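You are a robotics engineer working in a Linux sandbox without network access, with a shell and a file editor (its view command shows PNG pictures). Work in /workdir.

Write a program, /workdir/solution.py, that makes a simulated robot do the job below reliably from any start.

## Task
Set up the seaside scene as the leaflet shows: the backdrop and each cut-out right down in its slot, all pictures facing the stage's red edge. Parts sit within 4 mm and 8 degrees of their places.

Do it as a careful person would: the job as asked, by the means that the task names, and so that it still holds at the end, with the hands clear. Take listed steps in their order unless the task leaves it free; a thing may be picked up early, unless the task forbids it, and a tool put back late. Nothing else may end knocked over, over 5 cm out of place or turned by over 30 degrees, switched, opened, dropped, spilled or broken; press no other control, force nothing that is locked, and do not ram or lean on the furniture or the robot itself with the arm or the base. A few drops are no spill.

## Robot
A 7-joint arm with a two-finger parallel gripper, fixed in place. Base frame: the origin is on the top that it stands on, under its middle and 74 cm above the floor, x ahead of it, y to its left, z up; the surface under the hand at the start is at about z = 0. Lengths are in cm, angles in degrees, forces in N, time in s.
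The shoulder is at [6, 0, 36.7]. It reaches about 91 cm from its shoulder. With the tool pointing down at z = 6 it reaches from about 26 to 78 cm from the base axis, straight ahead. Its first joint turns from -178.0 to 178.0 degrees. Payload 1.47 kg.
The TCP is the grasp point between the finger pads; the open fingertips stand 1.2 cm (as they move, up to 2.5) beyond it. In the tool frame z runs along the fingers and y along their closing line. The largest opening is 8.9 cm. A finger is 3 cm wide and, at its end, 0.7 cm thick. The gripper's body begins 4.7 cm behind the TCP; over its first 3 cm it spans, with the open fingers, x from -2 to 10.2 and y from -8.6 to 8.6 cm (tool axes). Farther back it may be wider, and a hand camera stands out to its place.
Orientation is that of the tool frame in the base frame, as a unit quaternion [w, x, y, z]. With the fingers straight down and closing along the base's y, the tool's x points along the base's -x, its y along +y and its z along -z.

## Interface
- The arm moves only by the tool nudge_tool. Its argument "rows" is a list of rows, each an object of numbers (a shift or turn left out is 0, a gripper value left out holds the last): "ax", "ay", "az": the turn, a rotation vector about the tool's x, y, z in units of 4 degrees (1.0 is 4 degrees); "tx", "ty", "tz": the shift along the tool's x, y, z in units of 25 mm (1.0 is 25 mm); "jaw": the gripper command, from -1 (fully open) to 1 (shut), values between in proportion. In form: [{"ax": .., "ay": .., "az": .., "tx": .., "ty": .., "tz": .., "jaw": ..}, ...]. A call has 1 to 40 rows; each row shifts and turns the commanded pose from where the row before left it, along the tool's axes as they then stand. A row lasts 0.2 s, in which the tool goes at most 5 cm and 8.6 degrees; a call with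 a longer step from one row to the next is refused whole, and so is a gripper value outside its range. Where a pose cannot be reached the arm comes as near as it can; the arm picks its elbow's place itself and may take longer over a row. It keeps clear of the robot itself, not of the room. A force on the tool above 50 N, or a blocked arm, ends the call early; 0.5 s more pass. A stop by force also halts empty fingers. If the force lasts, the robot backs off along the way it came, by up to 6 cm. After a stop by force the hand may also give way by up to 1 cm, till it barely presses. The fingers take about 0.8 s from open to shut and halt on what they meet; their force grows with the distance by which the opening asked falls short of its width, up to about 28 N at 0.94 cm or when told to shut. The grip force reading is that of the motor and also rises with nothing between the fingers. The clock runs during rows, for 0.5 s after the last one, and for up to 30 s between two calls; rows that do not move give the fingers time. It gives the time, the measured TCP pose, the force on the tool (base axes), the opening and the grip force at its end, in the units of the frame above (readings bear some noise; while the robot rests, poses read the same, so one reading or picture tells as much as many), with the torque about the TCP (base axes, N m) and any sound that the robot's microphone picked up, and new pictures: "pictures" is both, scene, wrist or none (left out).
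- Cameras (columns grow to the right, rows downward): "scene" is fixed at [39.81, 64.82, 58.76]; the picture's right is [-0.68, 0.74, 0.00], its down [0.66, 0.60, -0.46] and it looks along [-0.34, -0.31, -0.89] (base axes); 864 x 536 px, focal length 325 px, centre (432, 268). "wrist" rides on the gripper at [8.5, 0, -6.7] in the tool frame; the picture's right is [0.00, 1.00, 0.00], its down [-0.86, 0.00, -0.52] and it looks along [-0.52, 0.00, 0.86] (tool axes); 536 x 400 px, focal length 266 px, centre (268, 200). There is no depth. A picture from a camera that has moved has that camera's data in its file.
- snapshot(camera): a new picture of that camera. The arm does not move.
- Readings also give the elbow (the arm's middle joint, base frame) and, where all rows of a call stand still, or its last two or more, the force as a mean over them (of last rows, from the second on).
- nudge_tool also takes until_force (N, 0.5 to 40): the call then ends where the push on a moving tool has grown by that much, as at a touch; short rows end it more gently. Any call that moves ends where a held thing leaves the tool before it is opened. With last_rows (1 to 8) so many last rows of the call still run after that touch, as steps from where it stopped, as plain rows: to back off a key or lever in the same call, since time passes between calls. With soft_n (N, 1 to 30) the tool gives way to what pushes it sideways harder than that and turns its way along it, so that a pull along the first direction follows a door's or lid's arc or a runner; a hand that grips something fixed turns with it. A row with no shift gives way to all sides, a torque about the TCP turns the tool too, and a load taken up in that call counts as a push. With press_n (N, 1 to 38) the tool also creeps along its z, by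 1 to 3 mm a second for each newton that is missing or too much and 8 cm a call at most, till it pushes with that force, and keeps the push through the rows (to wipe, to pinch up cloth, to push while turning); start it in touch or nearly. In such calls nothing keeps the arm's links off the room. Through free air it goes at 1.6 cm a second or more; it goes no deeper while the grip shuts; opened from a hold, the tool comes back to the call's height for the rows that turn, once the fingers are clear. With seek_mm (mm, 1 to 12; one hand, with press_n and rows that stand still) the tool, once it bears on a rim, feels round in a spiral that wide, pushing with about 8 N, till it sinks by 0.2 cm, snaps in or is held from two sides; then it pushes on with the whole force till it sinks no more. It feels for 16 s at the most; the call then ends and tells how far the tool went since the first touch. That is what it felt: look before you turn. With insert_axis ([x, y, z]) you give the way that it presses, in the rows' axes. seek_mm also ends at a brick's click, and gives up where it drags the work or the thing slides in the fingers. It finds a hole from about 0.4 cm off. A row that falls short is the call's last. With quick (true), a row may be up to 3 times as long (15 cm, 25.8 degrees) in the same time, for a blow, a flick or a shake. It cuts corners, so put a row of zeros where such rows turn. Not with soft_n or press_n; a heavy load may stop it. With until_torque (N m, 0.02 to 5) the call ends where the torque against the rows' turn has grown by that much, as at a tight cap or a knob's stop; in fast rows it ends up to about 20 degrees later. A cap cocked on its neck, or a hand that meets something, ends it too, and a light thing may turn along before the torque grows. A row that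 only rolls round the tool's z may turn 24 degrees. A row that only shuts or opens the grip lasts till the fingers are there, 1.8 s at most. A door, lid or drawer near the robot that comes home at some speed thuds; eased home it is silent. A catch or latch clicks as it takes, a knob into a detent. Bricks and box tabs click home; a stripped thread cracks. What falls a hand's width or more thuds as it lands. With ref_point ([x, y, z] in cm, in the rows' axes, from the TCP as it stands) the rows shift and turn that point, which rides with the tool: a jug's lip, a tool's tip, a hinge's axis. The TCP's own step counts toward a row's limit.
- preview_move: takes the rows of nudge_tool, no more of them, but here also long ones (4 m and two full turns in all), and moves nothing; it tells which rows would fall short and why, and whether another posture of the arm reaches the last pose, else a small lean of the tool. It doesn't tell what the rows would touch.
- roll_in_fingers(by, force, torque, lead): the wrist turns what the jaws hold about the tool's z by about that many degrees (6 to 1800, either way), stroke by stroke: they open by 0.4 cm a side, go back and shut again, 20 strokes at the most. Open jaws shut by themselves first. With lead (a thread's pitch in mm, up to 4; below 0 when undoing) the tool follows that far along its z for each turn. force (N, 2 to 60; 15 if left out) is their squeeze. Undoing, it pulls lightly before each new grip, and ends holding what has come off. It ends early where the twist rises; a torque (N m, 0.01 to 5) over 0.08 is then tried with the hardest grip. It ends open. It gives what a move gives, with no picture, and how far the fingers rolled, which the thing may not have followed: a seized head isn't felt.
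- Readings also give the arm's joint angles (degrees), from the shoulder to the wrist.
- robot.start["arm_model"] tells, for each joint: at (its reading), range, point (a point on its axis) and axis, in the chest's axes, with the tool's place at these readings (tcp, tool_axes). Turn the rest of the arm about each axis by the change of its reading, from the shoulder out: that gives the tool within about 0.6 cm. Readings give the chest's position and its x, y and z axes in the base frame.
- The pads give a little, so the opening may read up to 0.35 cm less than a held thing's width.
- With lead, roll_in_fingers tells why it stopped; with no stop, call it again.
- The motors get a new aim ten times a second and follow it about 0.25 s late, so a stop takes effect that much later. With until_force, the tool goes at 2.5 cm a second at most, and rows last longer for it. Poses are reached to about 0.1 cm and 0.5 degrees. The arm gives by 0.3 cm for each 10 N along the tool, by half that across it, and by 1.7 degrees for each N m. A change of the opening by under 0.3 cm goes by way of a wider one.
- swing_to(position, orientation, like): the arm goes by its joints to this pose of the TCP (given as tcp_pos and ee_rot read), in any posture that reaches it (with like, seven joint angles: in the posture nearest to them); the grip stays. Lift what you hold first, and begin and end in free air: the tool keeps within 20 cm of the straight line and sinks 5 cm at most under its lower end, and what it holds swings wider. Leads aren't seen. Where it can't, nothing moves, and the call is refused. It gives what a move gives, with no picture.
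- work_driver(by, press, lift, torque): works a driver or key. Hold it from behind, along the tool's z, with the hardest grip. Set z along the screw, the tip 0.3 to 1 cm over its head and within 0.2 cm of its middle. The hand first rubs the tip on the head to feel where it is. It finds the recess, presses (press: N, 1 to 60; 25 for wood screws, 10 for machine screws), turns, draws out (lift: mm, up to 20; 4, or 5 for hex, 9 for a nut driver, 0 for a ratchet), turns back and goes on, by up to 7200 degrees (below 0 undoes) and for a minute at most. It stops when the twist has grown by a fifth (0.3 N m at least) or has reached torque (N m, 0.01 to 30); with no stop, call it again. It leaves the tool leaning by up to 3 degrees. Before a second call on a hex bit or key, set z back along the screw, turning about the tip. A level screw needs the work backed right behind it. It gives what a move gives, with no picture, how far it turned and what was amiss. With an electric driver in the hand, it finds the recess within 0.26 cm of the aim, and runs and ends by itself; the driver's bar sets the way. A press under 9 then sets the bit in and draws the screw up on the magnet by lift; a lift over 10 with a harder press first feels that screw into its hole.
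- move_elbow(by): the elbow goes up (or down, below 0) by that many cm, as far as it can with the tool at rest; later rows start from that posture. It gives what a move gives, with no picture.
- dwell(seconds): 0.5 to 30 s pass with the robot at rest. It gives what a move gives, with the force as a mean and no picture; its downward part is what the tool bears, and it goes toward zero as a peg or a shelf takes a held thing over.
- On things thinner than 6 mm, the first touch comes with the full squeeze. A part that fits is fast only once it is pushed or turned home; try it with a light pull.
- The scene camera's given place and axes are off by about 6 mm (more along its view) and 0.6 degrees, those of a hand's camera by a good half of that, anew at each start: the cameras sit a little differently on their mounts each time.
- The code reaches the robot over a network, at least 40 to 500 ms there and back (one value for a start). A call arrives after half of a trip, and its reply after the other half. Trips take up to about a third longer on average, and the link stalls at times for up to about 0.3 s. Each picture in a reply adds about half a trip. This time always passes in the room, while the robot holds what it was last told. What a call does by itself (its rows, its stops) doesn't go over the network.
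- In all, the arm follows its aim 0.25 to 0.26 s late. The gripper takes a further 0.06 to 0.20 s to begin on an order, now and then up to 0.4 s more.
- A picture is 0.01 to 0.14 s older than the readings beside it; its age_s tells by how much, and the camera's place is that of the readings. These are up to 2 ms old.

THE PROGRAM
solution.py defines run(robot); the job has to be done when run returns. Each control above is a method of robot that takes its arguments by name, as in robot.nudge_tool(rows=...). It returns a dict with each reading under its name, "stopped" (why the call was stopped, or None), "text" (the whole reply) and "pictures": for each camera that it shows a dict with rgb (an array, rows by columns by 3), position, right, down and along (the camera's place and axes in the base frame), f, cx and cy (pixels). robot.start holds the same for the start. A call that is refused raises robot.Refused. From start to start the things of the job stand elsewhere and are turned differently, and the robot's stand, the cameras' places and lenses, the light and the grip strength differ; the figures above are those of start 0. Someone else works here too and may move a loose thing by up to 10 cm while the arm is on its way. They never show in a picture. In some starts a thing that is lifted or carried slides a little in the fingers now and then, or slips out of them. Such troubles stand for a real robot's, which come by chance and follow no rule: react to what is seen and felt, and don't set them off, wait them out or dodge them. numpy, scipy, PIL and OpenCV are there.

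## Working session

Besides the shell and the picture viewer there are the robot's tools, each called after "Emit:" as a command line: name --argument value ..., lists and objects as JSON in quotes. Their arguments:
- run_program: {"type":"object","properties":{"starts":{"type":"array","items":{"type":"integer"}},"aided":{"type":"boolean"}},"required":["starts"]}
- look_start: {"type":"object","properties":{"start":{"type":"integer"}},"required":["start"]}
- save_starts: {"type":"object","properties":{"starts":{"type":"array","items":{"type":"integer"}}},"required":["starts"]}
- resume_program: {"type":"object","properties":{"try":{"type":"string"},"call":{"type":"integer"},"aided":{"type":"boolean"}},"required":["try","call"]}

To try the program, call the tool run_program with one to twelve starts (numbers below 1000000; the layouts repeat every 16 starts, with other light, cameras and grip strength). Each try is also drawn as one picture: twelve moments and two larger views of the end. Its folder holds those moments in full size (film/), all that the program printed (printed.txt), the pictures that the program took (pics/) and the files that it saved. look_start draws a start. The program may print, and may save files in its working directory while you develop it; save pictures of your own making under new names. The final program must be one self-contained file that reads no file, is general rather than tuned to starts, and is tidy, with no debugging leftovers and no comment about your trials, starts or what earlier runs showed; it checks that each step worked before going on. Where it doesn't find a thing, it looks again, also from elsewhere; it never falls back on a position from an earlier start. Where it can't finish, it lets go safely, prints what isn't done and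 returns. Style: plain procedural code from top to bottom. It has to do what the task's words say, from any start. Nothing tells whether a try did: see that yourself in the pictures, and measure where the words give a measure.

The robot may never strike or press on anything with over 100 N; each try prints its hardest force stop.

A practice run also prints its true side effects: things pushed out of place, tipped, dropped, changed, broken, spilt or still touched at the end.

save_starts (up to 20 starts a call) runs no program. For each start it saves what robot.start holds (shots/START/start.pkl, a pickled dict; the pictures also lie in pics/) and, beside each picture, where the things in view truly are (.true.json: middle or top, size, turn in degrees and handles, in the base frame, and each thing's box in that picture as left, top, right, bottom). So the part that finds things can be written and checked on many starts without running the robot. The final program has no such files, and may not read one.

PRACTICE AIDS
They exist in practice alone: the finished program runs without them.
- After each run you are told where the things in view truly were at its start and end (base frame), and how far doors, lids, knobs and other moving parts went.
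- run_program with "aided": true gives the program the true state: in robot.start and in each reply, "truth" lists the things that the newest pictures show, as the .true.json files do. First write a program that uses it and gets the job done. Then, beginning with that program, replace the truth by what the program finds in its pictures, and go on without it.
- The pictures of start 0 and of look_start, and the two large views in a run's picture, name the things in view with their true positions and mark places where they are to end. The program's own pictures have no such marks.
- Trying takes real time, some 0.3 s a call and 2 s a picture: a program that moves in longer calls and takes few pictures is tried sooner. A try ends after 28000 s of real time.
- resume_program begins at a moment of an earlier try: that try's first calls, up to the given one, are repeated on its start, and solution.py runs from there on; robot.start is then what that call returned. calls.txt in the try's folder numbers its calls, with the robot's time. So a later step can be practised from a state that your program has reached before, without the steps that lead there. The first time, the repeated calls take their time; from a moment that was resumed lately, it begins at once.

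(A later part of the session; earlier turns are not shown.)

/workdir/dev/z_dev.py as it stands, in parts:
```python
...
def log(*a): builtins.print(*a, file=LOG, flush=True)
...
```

```bash
cd /workdir; cat > dev/rec.sh <<'E'
#!/bin/sh
# rec.sh run_dir [width]: actions of a recovery
grep -v -e preview -e ' look ' -e best_pose -e 'fit_stage' -e '=====' -e ' lower ' -e survey -e let_go -e wiggle -e 'goals NONE' $1/log.txt | awk '/ plan /{p=$0; next} /take |shove /{if(p) print p; p=""} {print}' | sed -e 's/ carry .*//' -e 's/  */ /g' -e 's/[0-9]* opts //' -e 's/ yaw / y/; s/ tilt / t/g; s/ foot / f/' -e 's/-0\. /0 /g; s/0\. /0 /g; s/ r\[ *0 0 -*0\.\]//' -e 's/stopped in row.*/stop/' -e 's/ backdrop / /' -e 's/^\[\([0-9]*\) t[0-9]* [0-9]*s\]/\1/' | cut -c1-${2:-170}
E
chmod +x dev/rec.sh; for s in 5 10 11; do echo "--- $s"; dev/rec.sh runs/025_start$s | sed -n '/DROP/,$p' | grep -v bring; done
```

```text
--- 5
DROP down at [ 2.89 2.26 12.77] gap 0.0
66 locate False [44.2 56.02 8.48] [15. 18.09 -0.6 ] r[ 0 0 -0.1] | true [26.9, 40.2, 3.6] y-90.0 t90 f3.3
85 locate True [26.69 40.23 3.58] [3.42 2.2 0.3 ] r[ -0.2 -90 -0.2] | true [26.9, 40.2, 3.6] y-90.0 t90 f3.3
85 search True around [33.27 40.26 18.9 ] | true [26.9, 40.2, 3.6] y-90.0 t90 f3.3
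101 move STOP [25.78 26.27 5.95] want [25.91 27.63 5.96] F [-0.1, -0.7, 0.2] gap 3.6 stop
94 plan 1 goals grip [ 0 0 11.8] kind [ 0 -90 37] w 0.6 t53 depth 1.4 goal [ 8. 0 0.]
103 shove True [3.42 4.64 0.3 ] r[ -0.2 -90 -0.2]
113 locate True [27. 41.53 3.58] [3.72 3.52 0.3 ] r[ -0.3 -90 -0.3] | true [26.9, 41.6, 3.6] y-91.0 t90 f3.3
118 plan 1 goals grip [0 13.5 14.06] kind [-12 -90 37] w 0.6 t53 depth 1.4 goal [8. 0 0.]
131 take True gap 0.63 | true [28.2, 40.5, 12.2] y-96.0 t53 f6.3
138 move STOP [35.96 53.5 18.17] want [35.96 53.29 17.19] F [0.4, -0.9, -1.7] gap 0.63 stop
139 feel_tab FELT tab [35.87 37.57 7.23] mid [35.9 38.8 14.33] r[-9.8 0.23 -0.18] | true [35.9, 38.8, 13.4] y-90.0 t8 f4.3
142 move STOP [37.1 51.42 18.87] want [37.1 51.52 18.65] F [-1.0, -0.7, -1.4] gap 0.63 stop
142 push_in depth -0.66 of 1.4 gap 0.63
148 move STOP [35.87 53.19 18.13] want [35.91 53.26 16.73] F [-0.1, -0.3, -0.3] gap 0.63 stop
149 feel_tab FELT tab [35.79 37.09 7.56] mid [35.78 38.39 14.64] r[-10.46 -0.11 -0.48] | true [35.8, 38.4, 13.6] y-90.0 t9 f4.3
156 move STOP [37.03 51.45 17.57] want [37.04 51.49 16.74] F [-0.7, -1.3, 1.0] gap 0.63 stop
158 move STOP [37.02 51.45 17.55] want [37.03 51.45 16.4 ] F [-0.6, -1.0, 1.7] gap 0.63 stop
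158 push_in depth 0.53 of 1.4 gap 0.63
164 move STOP [35.9 53.15 18.17] want [35.85 53.21 16.58] F [-0.1, -0.1, -2.0] gap 0.63 stop
165 feel_tab FELT tab [35.57 37.22 7.57] mid [35.58 38.56 14.65] r[-10.71 0.07 -0.57] | true [35.6, 38.6, 13.5] y-91.0 t10 f4.1
168 move STOP [37.13 51.84 19.11] want [37.07 51.76 18.42] F [0.3, -0.5, -0.8] gap 0.63 stop
168 push_in depth -1.02 of 1.4 gap 0.63
174 move STOP [35.91 53.14 18.21] want [35.88 53.12 16.51] F [0.2, -0.3, 0.9] gap 0.63 stop
175 feel_tab FELT tab [35.94 37.32 7.71] mid [35.94 38.71 14.77] r[-11.16 0 -0.16] | true [35.9, 38.8, 13.5] y-90.0 t10 f4.0
180 move STOP [37.08 51.17 17.65] want [37.07 50.98 16.65] F [-0.2, -0.7, 0.2] gap 0.63 stop
182 move STOP [37.17 51.1 17.63] want [37.08 51.17 16.37] F [-0.3, 0.1, 1.6] gap 0.63 stop
182 push_in depth 0.42 of 1.4 gap 0.63
188 move STOP [35.93 53.09 18.24] want [35.89 53.04 16.5 ] F [0.3, 0.2, 0.4] gap 0.63 stop
189 feel_tab FELT tab [35.82 37.13 7.52] mid [35.82 38.49 14.59] r[-10.86 0.01 -0.24] | true [35.8, 38.7, 13.5] y-90.0 t10 f4.0
192 move STOP [37.19 51.37 19.05] want [37.35 51.29 18.51] F [0.4, 0.3, 0.9] gap 0.63 stop
192 push_in depth -0.98 of 1.4 gap 0.63
198 move STOP [35.8 53.08 18.29] want [35.86 53.02 16.62] F [1.4, 0.1, 0.1] gap 0.63 stop
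199 feel_tab FELT tab [35.79 37.31 7.47] mid [35.81 38.62 14.55] r[-10.5 0.19 -0.31] | true [35.8, 38.9, 13.5] y-90.0 t10 f4.1
202 move STOP [36.81 51.32 19.05] want [36.78 51.21 18.54] F [0.3, 0.2, -0.1] gap 0.63 stop
202 push_in depth -0.92 of 1.4 gap 0.63
208 move STOP [35.98 52.98 18.25] want [35.9 52.93 16.66] F [0.5, -1.1, 0.5] gap 0.63 stop
209 feel_tab FELT tab [35.71 37.11 7.86] mid [35.74 38.51 14.93] r[-11.19 0.16 -0.63] | true [35.7, 38.8, 13.8] y-91.0 t11 f4.1
212 move STOP [37.03 51.1 19.05] want [37.06 51.16 18.39] F [0.7, -0.3, -1.9] gap 0.63 stop
212 push_in depth -1.08 of 1.4 gap 0.63
218 move STOP [35.96 52.91 18.2 ] want [35.88 52.87 16.52] F [0.8, 1.1, -1.2] gap 0.63 stop
219 feel_tab FELT tab [35.79 37.27 7.99] mid [35.82 38.67 15.06] r[-11.2 0.18 -0.63] | true [35.8, 39.0, 13.9] y-91.0 t11 f4.2
222 move STOP [36.97 51.88 19.04] want [37.02 51.8 18.33] F [-0.4, -1.0, 0.0] gap 0.63 stop
222 push_in depth -1.09 of 1.4 gap 0.63
228 move STOP [35.91 52.82 18.21] want [35.83 52.8 16.46] F [0.2, 1.1, -0.2] gap 0.63 stop
229 feel_tab FELT tab [35.74 37.08 7.97] mid [35.74 38.52 15.03] r[-11.47 -0.06 -0.51] | true [35.7, 39.0, 13.8] y-91.0 t11 f4.1
234 move STOP [36.97 50.57 17.58] want [37.03 50.33 16.52] F [0.7, -0.8, -0.2] gap 0.63 stop
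236 move STOP [37.07 50.42 17.58] want [36.97 50.57 16.18] F [0.1, -0.6, 1.1] gap 0.63 stop
236 push_in depth 0.31 of 1.4 gap 0.63
240 move STOP [37.34 51.39 18.97] want [37.28 51.44 18.27] F [0.1, 0.4, -0.1] gap 0.63 stop
240 push_in depth -1.10 of 1.4 gap 0.63
246 move STOP [35.85 52.96 18.11] want [35.78 52.74 16.42] F [-0.1, 0.1, -1.7] gap 0.63 stop
247 feel_tab FELT tab [35.79 37.37 7.89] mid [35.79 38.78 14.95] r[-11.23 0.02 -0.08] | true [35.8, 39.3, 13.8] y-90.0 t12 f4.0
250 move STOP [36.66 50.55 18.91] want [36.66 50.58 18.18] F [-0.4, 0.3, -0.1] gap 0.63 stop
250 push_in depth -1.07 of 1.4 gap 0.63
256 move STOP [35.79 52.74 18.03] want [35.77 52.66 16.34] F [0.7, -0.4, -0.4] gap 0.63 stop
257 feel_tab FELT tab [35.72 37.24 7.94] mid [35.74 38.64 15. ] r[-11.27 0.18 -0.03] | true [35.7, 39.2, 13.8] y-90.0 t12 f4.0
260 move STOP [37.28 50.54 18.82] want [37.29 50.47 18.09] F [0.3, -0.9, 0.1] gap 0.63 stop
260 push_in depth -1.11 of 1.4 gap 0.63
TIME LIMIT backdrop
266 move STOP [35.81 48.85 31.2 ] want [35.94 48.96 29.44] F [-0.6, 0.2, 0.1] gap 1.59 
--- 10
DROP down at [ 2.92 -2.3 12.85] gap 0.0
66 locate False [39.18 60.96 8.54] [14.96 18.13 -0.6 ] | true [22.1, 41.3, 3.6] y-97.0 t90 f3.3
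84 locate True [22.14 41.27 3.64] [ 3.85 -2.35 0.3 ] r[ -5.1 -89.9 -5.1] | true [22.1, 41.3, 3.6] y-97.0 t90 f3.3
84 search True around [28.34 40.67 19.11] | true [22.1, 41.3, 3.6] y-97.0 t90 f3.3
123 plan 1 goals grip [ 0 0 13.55] kind [ 0 -90 31] w 0.6 t59 depth 1.4 goal [8. 0 0.]
132 shove True [ 1.23 -2.33 0.3 ] r[ -5.1 -89.9 -5.1]
138 locate True [20.71 41.34 3.64] [ 2.42 -2.14 0.3 ] r[ -4. -89.9 -4. ] | true [20.6, 41.4, 3.6] y-95.0 t90 f3.3
143 plan 1 goals grip [ 0 -10.8 13.55] kind [ 0 -90 37] w 0.6 t53 depth 1.4 goal [8. 0 0.]
155 take True gap 0.59 | true [22.4, 41.1, 10.8] y-95.0 t53 f6.2
159 move STOP [30.97 30.4 18.32] want [30.76 30.42 17.02] F [-1.0, -0.4, 0.3] gap 0.59 stop
163 feel_tab FELT tab [30.64 43.69 5.7 ] mid [30.63 44.23 12.88] r[-4.31 -0.09 -0.4 ] | true [30.6, 44.1, 12.5] y-90.0 t4 f4.3
167 move STOP [32.07 32.39 18.5 ] want [32.07 32.32 16.73] F [-0.4, -0.9, 0.8] gap 0.59 stop
167 push_in depth -0.36 of 1.4 gap 0.59
170 move STOP [30.84 30.58 18.28] want [30.85 30.6 16.92] F [0.1, -0.1, 1.3] gap 0.59 stop
174 feel_tab FELT tab [30.79 43.67 5.65] mid [30.82 44.21 12.83] r[-4.31 0.22 -0.58] | true [30.8, 44.1, 12.4] y-91.0 t4 f4.3
180 move STOP [32.06 32.32 18.43] want [32.07 32.37 16.65] F [0.0, 0.1, -0.1] gap 0.59 stop
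180 push_in depth -0.39 of 1.4 gap 0.59
183 move STOP [30.92 30.61 18.3 ] want [30.85 30.66 16.84] F [0.6, 0.3, -0.3] gap 0.59 stop
187 feel_tab FELT tab [30.97 43.94 5.74] mid [30.97 44.4 12.93] r[-3.66 0.03 -0.65] | true [31.0, 44.2, 12.4] y-91.0 t4 f4.3
193 move STOP [32.12 32.58 18.22] want [32.08 32.77 16.57] F [-0.2, -0.1, -2.0] gap 0.59 stop
193 push_in depth -0.28 of 1.4 gap 0.59
196 move STOP [30.89 30.84 18.23] want [30.86 30.72 16.76] F [0.0, -0.6, 1.6] gap 0.59 stop
200 feel_tab FELT tab [31.04 43.9 5.69] mid [31.05 44.35 12.87] r[-3.56 0 -0.81] | true [31.0, 44.0, 12.4] y-91.0 t4 f4.3
207 move STOP [32.03 32.03 18.39] want [32.09 32.13 16.51] F [0.7, -0.2, 0.2] gap 0.59 stop
207 push_in depth -0.47 of 1.4 gap 0.59
210 move STOP [30.92 30.83 18.24] want [30.88 30.79 16.71] F [0.6, 0.1, 0.7] gap 0.59 stop
214 feel_tab FELT tab [30.96 43.91 5.75] mid [30.95 44.33 12.94] r[-3.36 -0.16 -0.63] | true [31.0, 43.9, 12.4] y-91.0 t4 f4.3
221 move STOP [32.51 32.58 18.3 ] want [32.4 32.5 16.4] F [-1.0, -0.6, 1.1] gap 0.59 stop
221 push_in depth -0.50 of 1.4 gap 0.59
224 move STOP [30.92 30.88 18.15] want [30.88 30.83 16.61] F [-0.5, 0.3, 0.5] gap 0.59 stop
228 feel_tab FELT tab [31.01 43.93 5.64] mid [31. 44.37 12.83] r[-3.51 -0.14 -0.39] | true [31.0, 44.0, 12.4] y-90.0 t4 f4.3
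231 move STOP [31.76 32.59 18.31] want [31.76 32.64 18.15] F [0.1, -0.8, -0.8] gap 0.59 stop
231 push_in depth -0.49 of 1.4 gap 0.59
234 move STOP [30.91 31. 18.1 ] want [30.84 30.96 16.61] F [-0.3, 0.3, -0.3] gap 0.59 stop
238 feel_tab FELT tab [31.22 44.03 5.78] mid [31.26 44.4 12.97] r[-2.92 0.32 -0.47] | true [31.2, 43.9, 12.4] y-90.0 t3 f4.4
241 move STOP [32.15 32.59 18.18] want [32.13 32.62 17.96] F [-0.1, 0.3, 0.0] gap 0.59 stop
241 push_in depth -0.63 of 1.4 gap 0.59
244 move STOP [30.93 31.07 18.04] want [30.91 30.97 16.43] F [-0.2, 0.0, -0.5] gap 0.59 stop
248 feel_tab FELT tab [31.01 43.9 5.83] mid [31.01 44.31 13.02] r[-3.24 -0.04 -0.57] | true [31.0, 43.8, 12.6] y-91.0 t4 f4.5
251 move STOP [32.08 33.31 18.05] want [32.14 33.37 17.99] F [1.2, 0.8, -0.1] gap 0.59 stop
251 push_in depth -0.46 of 1.4 gap 0.59
254 move STOP [30.91 30.98 17.98] want [30.91 31.02 16.47] F [0.3, -0.8, 0.1] gap 0.59 stop
258 feel_tab FELT tab [31.02 43.99 5.82] mid [31.04 44.39 13.01] r[-3.15 0.11 -0.53] | true [31.0, 43.7, 12.4] y-91.0 t4 f4.3
261 move STOP [32.2 32.04 17.98] want [32.15 32.02 17.82] F [-0.5, -0.5, 0.0] gap 0.59 stop
261 push_in depth -0.56 of 1.4 gap 0.59
TIME LIMIT backdrop
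265 move STOP [30.79 30.07 30.94] want [32.17 31.95 29.99] F [-0.7, 0.2, 0.4] gap 1.59 
--- 11
DROP up at [-2.83 -2.57 12.55] gap 0.0
68 locate False [39.04 61.11 8.3 ] [15.07 18.04 -0.87] r[ 0.2 -0.1 0 ] | true [26.2, 40.4, 3.6] y-91.0 t90 f3.3
86 locate True [26.23 40.4 3.67] [-3.56 -2.57 0.3 ] r[ 0.9 90 -0.9] | true [26.2, 40.4, 3.6] y-91.0 t90 f3.3
86 search True around [19.77 40.51 18.97] | true [26.2, 40.4, 3.6] y-91.0 t90 f3.3
87 move STOP [34.81 48.27 33.28] want [34.71 48.28 34.4 ] F [-0.1, -1.4, 0.3] gap 1.59 
99 shove False [-3.72 4.7 0.3 ] r[ 0.9 90 -0.9]
108 shove True [-11.6 -2.36 0.3 ] r[ 0.9 90 -0.9]
114 locate True [18.33 40.37 3.67] [-11.63 -2.53 0.3 ] r[-0.1 90 0.1] | true [18.3, 40.3, 3.6] y-90.0 t90 f3.3
164 plan 1 goals grip [ 0 -13.77 14.1 ] kind [ 75 -90 -37] w 0.6 t53 depth 1.4 goal [8. 0 0.]
176 shove True [-3.42 -4.68 0.3 ] r[ 0.1 90 -0.1]
182 locate True [25.06 38.25 3.67] [-4.53 -3.51 0.3 ] r[ 10.5 89.6 -10.5] | true [25.1, 38.2, 3.6] y-103.0 t90 f3.3
193 plan 1 goals grip [ 0 -13.42 14.23] kind [ 60 -90 -37] w 0.6 t53 depth 1.4 goal [8. 0 0.]
197 shove False [-0.59 -2.07 0.3 ] r[ 10.4 89.6 -10.4]
197 shove False [-4.59 -2.07 0.3 ] r[ 10.4 89.6 -10.4]
206 shove True [-8.59 -2.07 0.3 ] r[ 10.4 89.6 -10.4]
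TIME LIMIT backdrop
214 move STOP [21.62 54.71 28.68] want [ 7.37 42.76 33.14] F [0.1, -0.9, 0.0] gap 1.58 
215 move STOP [21.45 54.5 29.54] want [21.62 54.71 34.68] F [-0.2, -0.1, 0.6] gap 1.58 
```

```bash
cd /workdir; wc -l dev/*.py; cat dev/build.sh; cat dev/a_head.py; cat dev/c_geom.py
```

```text
    10 dev/_resume.py
    59 dev/_scen.py
    38 dev/a_head.py
    51 dev/aided1.py
    69 dev/aided2.py
    76 dev/aided3.py
    34 dev/b_prints.py
    30 dev/base2.py
   271 dev/c_geom.py
    17 dev/cases.py
    34 dev/common.py
   456 dev/d_see.py
   379 dev/e_act.py
    38 dev/ev.py
    20 dev/ev_locate.py
    36 dev/ev_search.py
    15 dev/exp_data.py
    51 dev/exp_drop.py
    28 dev/exp_drop2.py
    51 dev/exp_drop3.py
    52 dev/exp_ins.py
    39 dev/exp_model.py
  1178 dev/final.py
    54 dev/mc.py
    10 dev/mont.py
    23 dev/off.py
    43 dev/prints.py
     9 dev/show.py
    10 dev/slips.py
     3 dev/sub.py
    24 dev/tex.py
    61 dev/v1.py
   114 dev/v2.py
    16 dev/vis.py
    78 dev/z_dev.py
  3477 total
#!/bin/sh
cd /workdir/dev; cat a_head.py b_prints.py c_geom.py d_see.py e_act.py > final.py
if [ "$1" = final ]; then cp final.py ../solution.py; else cat final.py z_dev.py $1 > ../solution.py; fi
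"""Sets up the seaside scene: backdrop first, then the cut-outs row by row, as the leaflet's steps show.

Lengths are in cm and angles in degrees; a pose is a 4 x 4 matrix in the base frame.
The stage's frame lies in the middle of its top, with x pointing away from the red edge and z up.
A part's frame lies where its tab begins, with its picture facing -x and its top towards z.
"""
from functools import cache
from itertools import islice, product
from types import SimpleNamespace

import cv2
import numpy as np
from numpy.linalg import inv, norm
from scipy.optimize import least_squares
from scipy.spatial.transform import Rotation

# The leaflet: each part and its slot in the stage's frame, in the order of the steps.
LEAFLET = {
    "backdrop": (8, 0),
    "pine tree": (3, -10.5), "balloon": (3, -3.5), "lighthouse": (3, 10.5),
    "beach hut": (-2, -10.5), "sailing boat": (-2, 3.5),
    "sandcastle": (-7, 3.5), "parasol": (-7, -3.5), "camper van": (-7, 10.5),
}
# The stage's slots: middle and half the length of the mouth.
SLOTS = [(x, y, 1.7) for x in (-7, -2, 3) for y in (-10.5, -3.5, 3.5, 10.5)] + [(8, 0, 10.3)]
THICK, TAB = 0.6, 1.4                       # a part's thickness and its tab's length
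RACK, BOARD, TABLE = -0.6, -2.2, -3.3       # heights of their tops, from the stage's top
SHOULDER = np.array([6.0, 0])               # where the arm's first joint stands
STAND = [(-14, -13, 7, 14, 22, 10), (2, -4, 10, 10, 4, 45)]     # the robot's own plate and column
OPEN = 1.6                                  # the opening with which the empty hand travels
BLURS = (0.12, 0.3, 0.7)                    # the fine, middle and coarse scale of matching

PAINTS = dict(
    white=(235, 235, 235), black=(55, 55, 55), red=(190, 58, 50), sand=(200, 174, 99), orange=(235, 120, 46),
    yellow=(250, 205, 70), brown=(100, 72, 40), green=(48, 100, 58), hill=(90, 128, 75), blue=(60, 105, 170),
    haze=(156, 194, 225), teal=(53, 135, 131), pink=(214, 90, 140), sky=(121, 167, 208), sea=(63, 119, 150),
    wood=(236, 190, 141), cream=(225, 202, 162), shade=(110, 98, 78))

# ---------------------------------------------------------------- poses and shapes

def pose(shift=(0, 0, 0), turn=(0, 0, 0)):
    """The pose, or stack of poses, with this shift and this rotation vector."""
    shift, turn = np.broadcast_arrays(np.array(shift, float), np.array(turn, float))
    result = np.tile(np.eye(4), (*shift.shape[:-1], 1, 1))
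    rotations = Rotation.from_rotvec(np.radians(turn).reshape(-1, 3)).as_matrix()
    result[..., :3, :3] = rotations.reshape(*shift.shape, 3)
    result[..., :3, 3] = shift
    return result


def apply(frame, points):
    return np.asarray(points) @ frame[:3, :3].T + frame[:3, 3]


def turn_of(frame):
    return np.degrees(Rotation.from_matrix(frame[..., :3, :3]).as_rotvec())


def heading(vector):
    return np.degrees(np.arctan2(vector[1], vector[0]))


def tilt(tool):
    """How far the fingers point away from straight down."""
    return np.degrees(np.arccos(np.clip(-tool[..., 2, 2], -1, 1)))


def raised(frame, by):
    return pose((0, 0, by)) @ frame


def turned(frame, about, turn):
    """The frame turned about a point of its own."""
    return frame @ pose(about, turn) @ pose(-np.array(about, float))


def pointing_down(yaw):
    return pose(turn=(0, 0, yaw)) @ np.diag([-1.0, 1, -1, 1])


def between(start, goal, share):
    """The poses at these shares of the straight way from start to goal."""
    share = np.asarray(share, float)[..., None]
    result = start @ pose(turn=share * turn_of(inv(start) @ goal))
    result[..., :3, 3] += share * (goal[:3, 3] - start[:3, 3])
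    return result


def path(start, goal, step):
    """Poses from start to goal, at most step cm and twice as many degrees apart."""
    change = inv(start) @ goal
    count = int(max(norm(change[:3, 3]) / step, norm(turn_of(change)) / (2 * step))) + 1
    return between(start, goal, np.linspace(0, 1, count + 1))


def grid(*axes):
    return np.array(list(product(*axes)), float)


def shapes(text):
    """The coloured polygons of a print, in cm."""
    for entry in text.replace("\n", ";").split(";"):
        paint, *words = entry.split()
        points = np.array([word.split(",") for word in words if "," in word], float) / 10
        if words[0] == "|":
            points = np.vstack([points, points[::-1] * [-1, 1]])
        elif words[0] == "o":
            angles = np.linspace(0, 2 * np.pi, 16, endpoint=False)
            points = points[0] + points[1] * np.column_stack([np.cos(angles), np.sin(angles)])
        yield paint, points


def make_model(text, grain, tab):
    """Turns a print into coloured sample points and outline points at each scale, and into boxes."""
    polygons = list(shapes(text))
    outline = polygons[0][1]
    low, high = outline.min(0), outline.max(0)
    picture = np.zeros((*np.int32((high - low)[::-1] * 20) + 1, 4), np.float32)
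    for paint, points in polygons:
        cv2.fillPoly(picture, [np.int32(np.round((points - low) * 20))], (*PAINTS[paint], 1))
    inside = cv2.distanceTransform(np.pad(np.uint8(picture[..., 3]), 1), cv2.DIST_L2, 3)[1:-1, 1:-1]
    foot = [(-tab, 0), (-tab, -TAB), (tab, -TAB), (tab, 0)] if tab else []
    ring = np.vstack([outline, *foot, outline[0]]) * [-1, 1]
    length = np.append(0, np.cumsum(norm(np.diff(ring, axis=0), axis=1)))

    def along_outline(places):
        return np.column_stack([np.interp(places, length, values, period=length[-1]) for values in ring.T])

    levels = []
    for blur, count in zip(grain * np.array(BLURS), (500, 120, 40)):
        soft = cv2.GaussianBlur(picture, (0, 0), 12 * blur)
        rows, cols = np.random.default_rng(0).permutation(np.argwhere(inside > 12 * blur))[:count].T
        places = np.linspace(0, length[-1], count // 4 + 12, endpoint=False)
        before, after = along_outline(places - blur), along_outline(places + blur)
        rim, normals = (before + after) / 2, (after - before)[:, ::-1] * [-1, 1]
        levels.append(SimpleNamespace(
            blur=blur, points=np.float32((np.column_stack([cols, rows]) / 20 + low) * [-1, 1]),
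            colours=soft[rows, cols, :3] / soft[rows, cols, 3:], rim=np.float32(rim),
            normals=np.float32(normals / norm(normals, axis=1, keepdims=True))))
    rim = along_outline(np.linspace(0, length[-1], 600))
    boxes = [(-THICK / 2, -tab, -TAB, THICK / 2, tab, 0)]
    cuts = np.linspace(0, high[1], 5)
    for bottom, top in zip(cuts, cuts[1:]):
        sides = rim[(rim[:, 1] >= bottom) & (rim[:, 1] <= top), 0]
        boxes.append((-THICK / 2, sides.min(), bottom, THICK / 2, sides.max(), top))
    return SimpleNamespace(
        levels=levels, boxes=np.array(boxes), tab=tab, height=high[1], grain=grain, middle=np.array([0, 0, high[1] / 2]),
        rim=np.pad(rim, ((0, 0), (1, 0))), face=np.pad(levels[0].points, ((0, 0), (1, 0))),
        area=picture[..., 3].sum() / 400)


MODELS = {name: make_model(text, *((2, 10.0) if name == "backdrop" else (1, 1.4))) for name, text in PRINTS.items()}
STAGE = make_model("cream | 150,0 150,200; red | 145,2 145,10" + "".join(
    f"; shade o {10 * y},{10 * x + 100} {11 * half},6" for x, y, half in SLOTS), 3, 0)
STAGE_PRINT = pose((-10, 0, -THICK / 2), (0, 90, 0))        # where that print lies in the stage's frame


# ---------------------------------------------------------------- clearance

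def fingertip(gap):
    """How far the fingertips stand beyond the TCP at this opening."""
    return np.sqrt(5.5 ** 2 - (gap / 2 - 0.9) ** 2) - 3


def hand_boxes(gap):
    """Two pads, two fingers, then links, knuckles, body, plug, camera and wrist, as corners in the tool's frame."""
    tip, half, knuckle = fingertip(gap), gap / 2, 5.3 + 0.38 * gap
    return np.array([
        (-1.5, half, tip - 1.5, 1.5, half + 0.8, tip), (-1.5, -half - 0.8, tip - 1.5, 1.5, -half, tip),
        (-1.5, half, tip - 3.8, 1.5, half + 1.2, tip - 1.5), (-1.5, -half - 1.2, tip - 3.8, 1.5, -half, tip - 1.5),
        (-1.5, -half - 2.8, -5, 1.5, half + 2.8, tip - 4.2), (-0.8, -knuckle, -9, 0.8, knuckle, tip - 6.05),
        (-3, -5.3, -16, 3, 5.3, -4.7), (-5.8, -2, -13, 0, 2, -7.8), (0, -1.6, -12, 10.8, 1.6, -6),
        (-5, -5, -28, 5, 5, -15)])


def solids(frame, corners):
    """Boxes with these corners in that frame, as their poses and half sizes."""
    corners = np.array(corners, float)
    return frame @ pose((corners[:, :3] + corners[:, 3:]) / 2), (corners[:, 3:] - corners[:, :3]) / 2


def joined(groups):
    return tuple(np.concatenate(items) for items in zip(*groups))


def obstacles(job, without=None):
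    """The table, the board with its handles, the wall, the leaning leaflet, the stage, the racks and the parts."""
    groups = [solids(job.site, [(-99, -99, -20, 99, 99, TABLE), (-11, -36, -9, 18, 36, BOARD), (37, -99, -9, 99, 99, 99),
                                (-2, 33.5, -9, 9, 35.5, 0.9), (-2, -35.5, -9, 9, -33.5, 0.9)]),
              solids(job.site @ pose((19.5, 0, TABLE), (0, 30, 0)), [(0, -99, 0, 20, 99, 32)]),
              solids(job.stage, [(-10, -15, -9, 10, 15, 0)])]
    for name, rack in job.racks.items():
        half = MODELS[name].tab + 2.3
        groups.append(solids(rack, [(-1.1, -half, -9, 1.1, half, 0)]))
    groups += [solids(where, MODELS[name].boxes) for name, where in job.where.items() if name != without]
    return joined(groups)


def distances(tool, moving, fixed):
    """For each fixed box, its least distance from the boxes that ride with the tool; below 0 where they meet."""
    relative = inv(tool @ moving[0])[:, None] @ fixed[0]
    axes, offset = relative[..., :3, :3], relative[..., :3, 3]
    ours = abs(offset) - moving[1][:, None] - np.einsum("abij,bj->abi", abs(axes), fixed[1])
    theirs = abs(np.einsum("abij,abi->abj", axes, offset)) - fixed[1] - np.einsum("abij,ai->abj", abs(axes), moving[1])
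    return np.maximum(ours.max(-1), theirs.max(-1)).min(0)


def clearance(tools, moving, fixed):
    return min(distances(tool, moving, fixed).min() for tool in np.reshape(tools, (-1, 4, 4)))


def sight_lengths(eye, rays, fixed):
    """How far along each ray from the eye the first of the boxes stands."""
    local = inv(fixed[0])[:, :3]
    start, steps = local @ np.append(eye, 1), np.einsum("bij,nj->nbi", local[..., :3], rays) + 1e-9
    one, other = (-fixed[1] - start) / steps, (fixed[1] - start) / steps
    near, far = np.minimum(one, other).max(-1), np.maximum(one, other).min(-1)
    return np.where((0 < near) & (near < far), near, 200).min(1)


def wrist_turn(tool):
    """About how far the last joint stands from the middle of its range."""
    return (heading(tool[:3, 0]) - heading(tool[:2, 3] - SHOULDER) + 180) % 360 - 180


def route(job, start, goal, moving, fixed, room=2.0):
    """The lowest clear way from start to goal: straight, or through a lane between the rows. None if there is none."""
    margin = np.minimum(room, np.minimum(distances(start, moving, fixed), distances(goal, moving, fixed)) - 0.1)

    def is_clear(tool):
        berth = min(22, *(norm(end[:2, 3] - SHOULDER) + norm((tool - end)[:2, 3]) / 2 for end in (start, goal))) - 1.5
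        return norm(tool[:2, 3] - SHOULDER) > berth and (distances(tool, moving, fixed) > margin).all()

    low, high = sorted((start[2, 3], goal[2, 3]))
    turning = norm(turn_of(inv(start) @ goal)) > 20
    lanes = sorted((0, 6) if turning else np.arange(-12, 12.0), key=lambda x: abs(x - (inv(job.stage) @ goal)[0, 3]))
    for height, lane in product(np.arange(min(high, low + 8), high + 22, 3), [None] + lanes):
        first, last = (raised(end, max(0, height - end[2, 3])) for end in (start, goal))
        ways = [start, first, last, goal]
        if lane is not None:
            ways[2:2] = [pose((lane - (inv(job.stage) @ end)[0, 3]) * job.stage[:3, 0]) @ end for end in (first, last)]
        if abs(wrist_turn(start) - wrist_turn(goal)) > 130:
            half = len(ways) // 2
            middle = (ways[half - 1] + ways[half])[:3, 3] / 2
            ways.insert(half, pose(middle) @ pointing_down(heading(SHOULDER - middle[:2]) + (wrist_turn(start) + wrist_turn(goal)) / 2))
        legs = [(a, b) for a, b in zip(ways, ways[1:]) if not np.allclose(a, b, atol=1e-3)]
        if all(is_clear(tool) for a, b in legs[::-1] for tool in path(a, b, 1.5)):
            return [b for a, b in legs]
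    return None


# ---------------------------------------------------------------- moving

def note(job, reply):
    w, x, y, z = reply["ee_rot"]
    job.tool = pose(reply["tcp_pos"], np.degrees(Rotation.from_quat([x, y, z, w]).as_rotvec()))
    job.gap, job.reply = reply["finger_gap"], reply


def rows_along(poses):
    changes = inv(np.array(poses[:-1])) @ np.array(poses[1:])
    values = np.hstack([changes[:, :3, 3] / 2.5, turn_of(changes) / 4])
    return [dict(zip(("tx", "ty", "tz", "ax", "ay", "az"), row)) for row in values.tolist()]


def move(job, goal, step=4.0, rest=0, **options):
    """Moves straight to the goal, keeps track of the commanded pose, and tells whether the tool got there."""
    poses = path(job.aim, goal, step)
    if len(poses) > 38:
        poses = between(job.aim, goal, np.linspace(0, 1, 38))
    note(job, job.robot.nudge_tool(rows=rows_along(poses) + [{}] * rest, **options))
    arrived = not job.reply["stopped"] and norm(job.tool[:3, 3] - goal[:3, 3]) < 0.7
    trust = min(0.8, 0.35 + norm(goal[:3, 3] - job.aim[:3, 3]) / 30)
    job.aim = between(goal, job.tool, trust) if arrived else job.tool
    return arrived


def follow(job, ways, step=4.0):
    """Goes through these poses; gives up at a stop, but not where the arm falls a little short."""
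    return all(move(job, way, step) or not job.reply["stopped"] and norm((job.tool - way)[:3, 3]) < 2 for way in ways)


def set_gap(job, gap):
    note(job, job.robot.nudge_tool(rows=[{"jaw": float(np.clip(1 - 2 * gap / 8.9, -1, 1))}]))


def in_reach(job, ways):
    poses = [job.aim]
    for way in ways:
        poses += list(path(poses[-1], way, 30 if len(poses) > 20 else 12)[1:])
    try:
        return job.robot.preview_move(rows=rows_along(poses))["text"].startswith("every row is in reach")
    except job.robot.Refused:
        return False


def swing(job, goal):
    """Rises, then goes by the joints to a goal high up, with the elbow on top and the wrist unwound."""
    move(job, raised(job.tool, max(0, goal[2, 3] - 4 - job.tool[2, 3])))
    x, y, z, w = Rotation.from_matrix(goal[:3, :3]).as_quat().tolist()
    posture = [heading(goal[:2, 3] - SHOULDER), 0, 0, 110, 0, 80, -wrist_turn(goal)]
    try:
        note(job, job.robot.swing_to(position=goal[:3, 3].tolist(), orientation=[w, x, y, z], like=np.array(posture).tolist()))
    except job.robot.Refused:
        return False
    job.aim = job.tool
    return not job.reply["stopped"]
```

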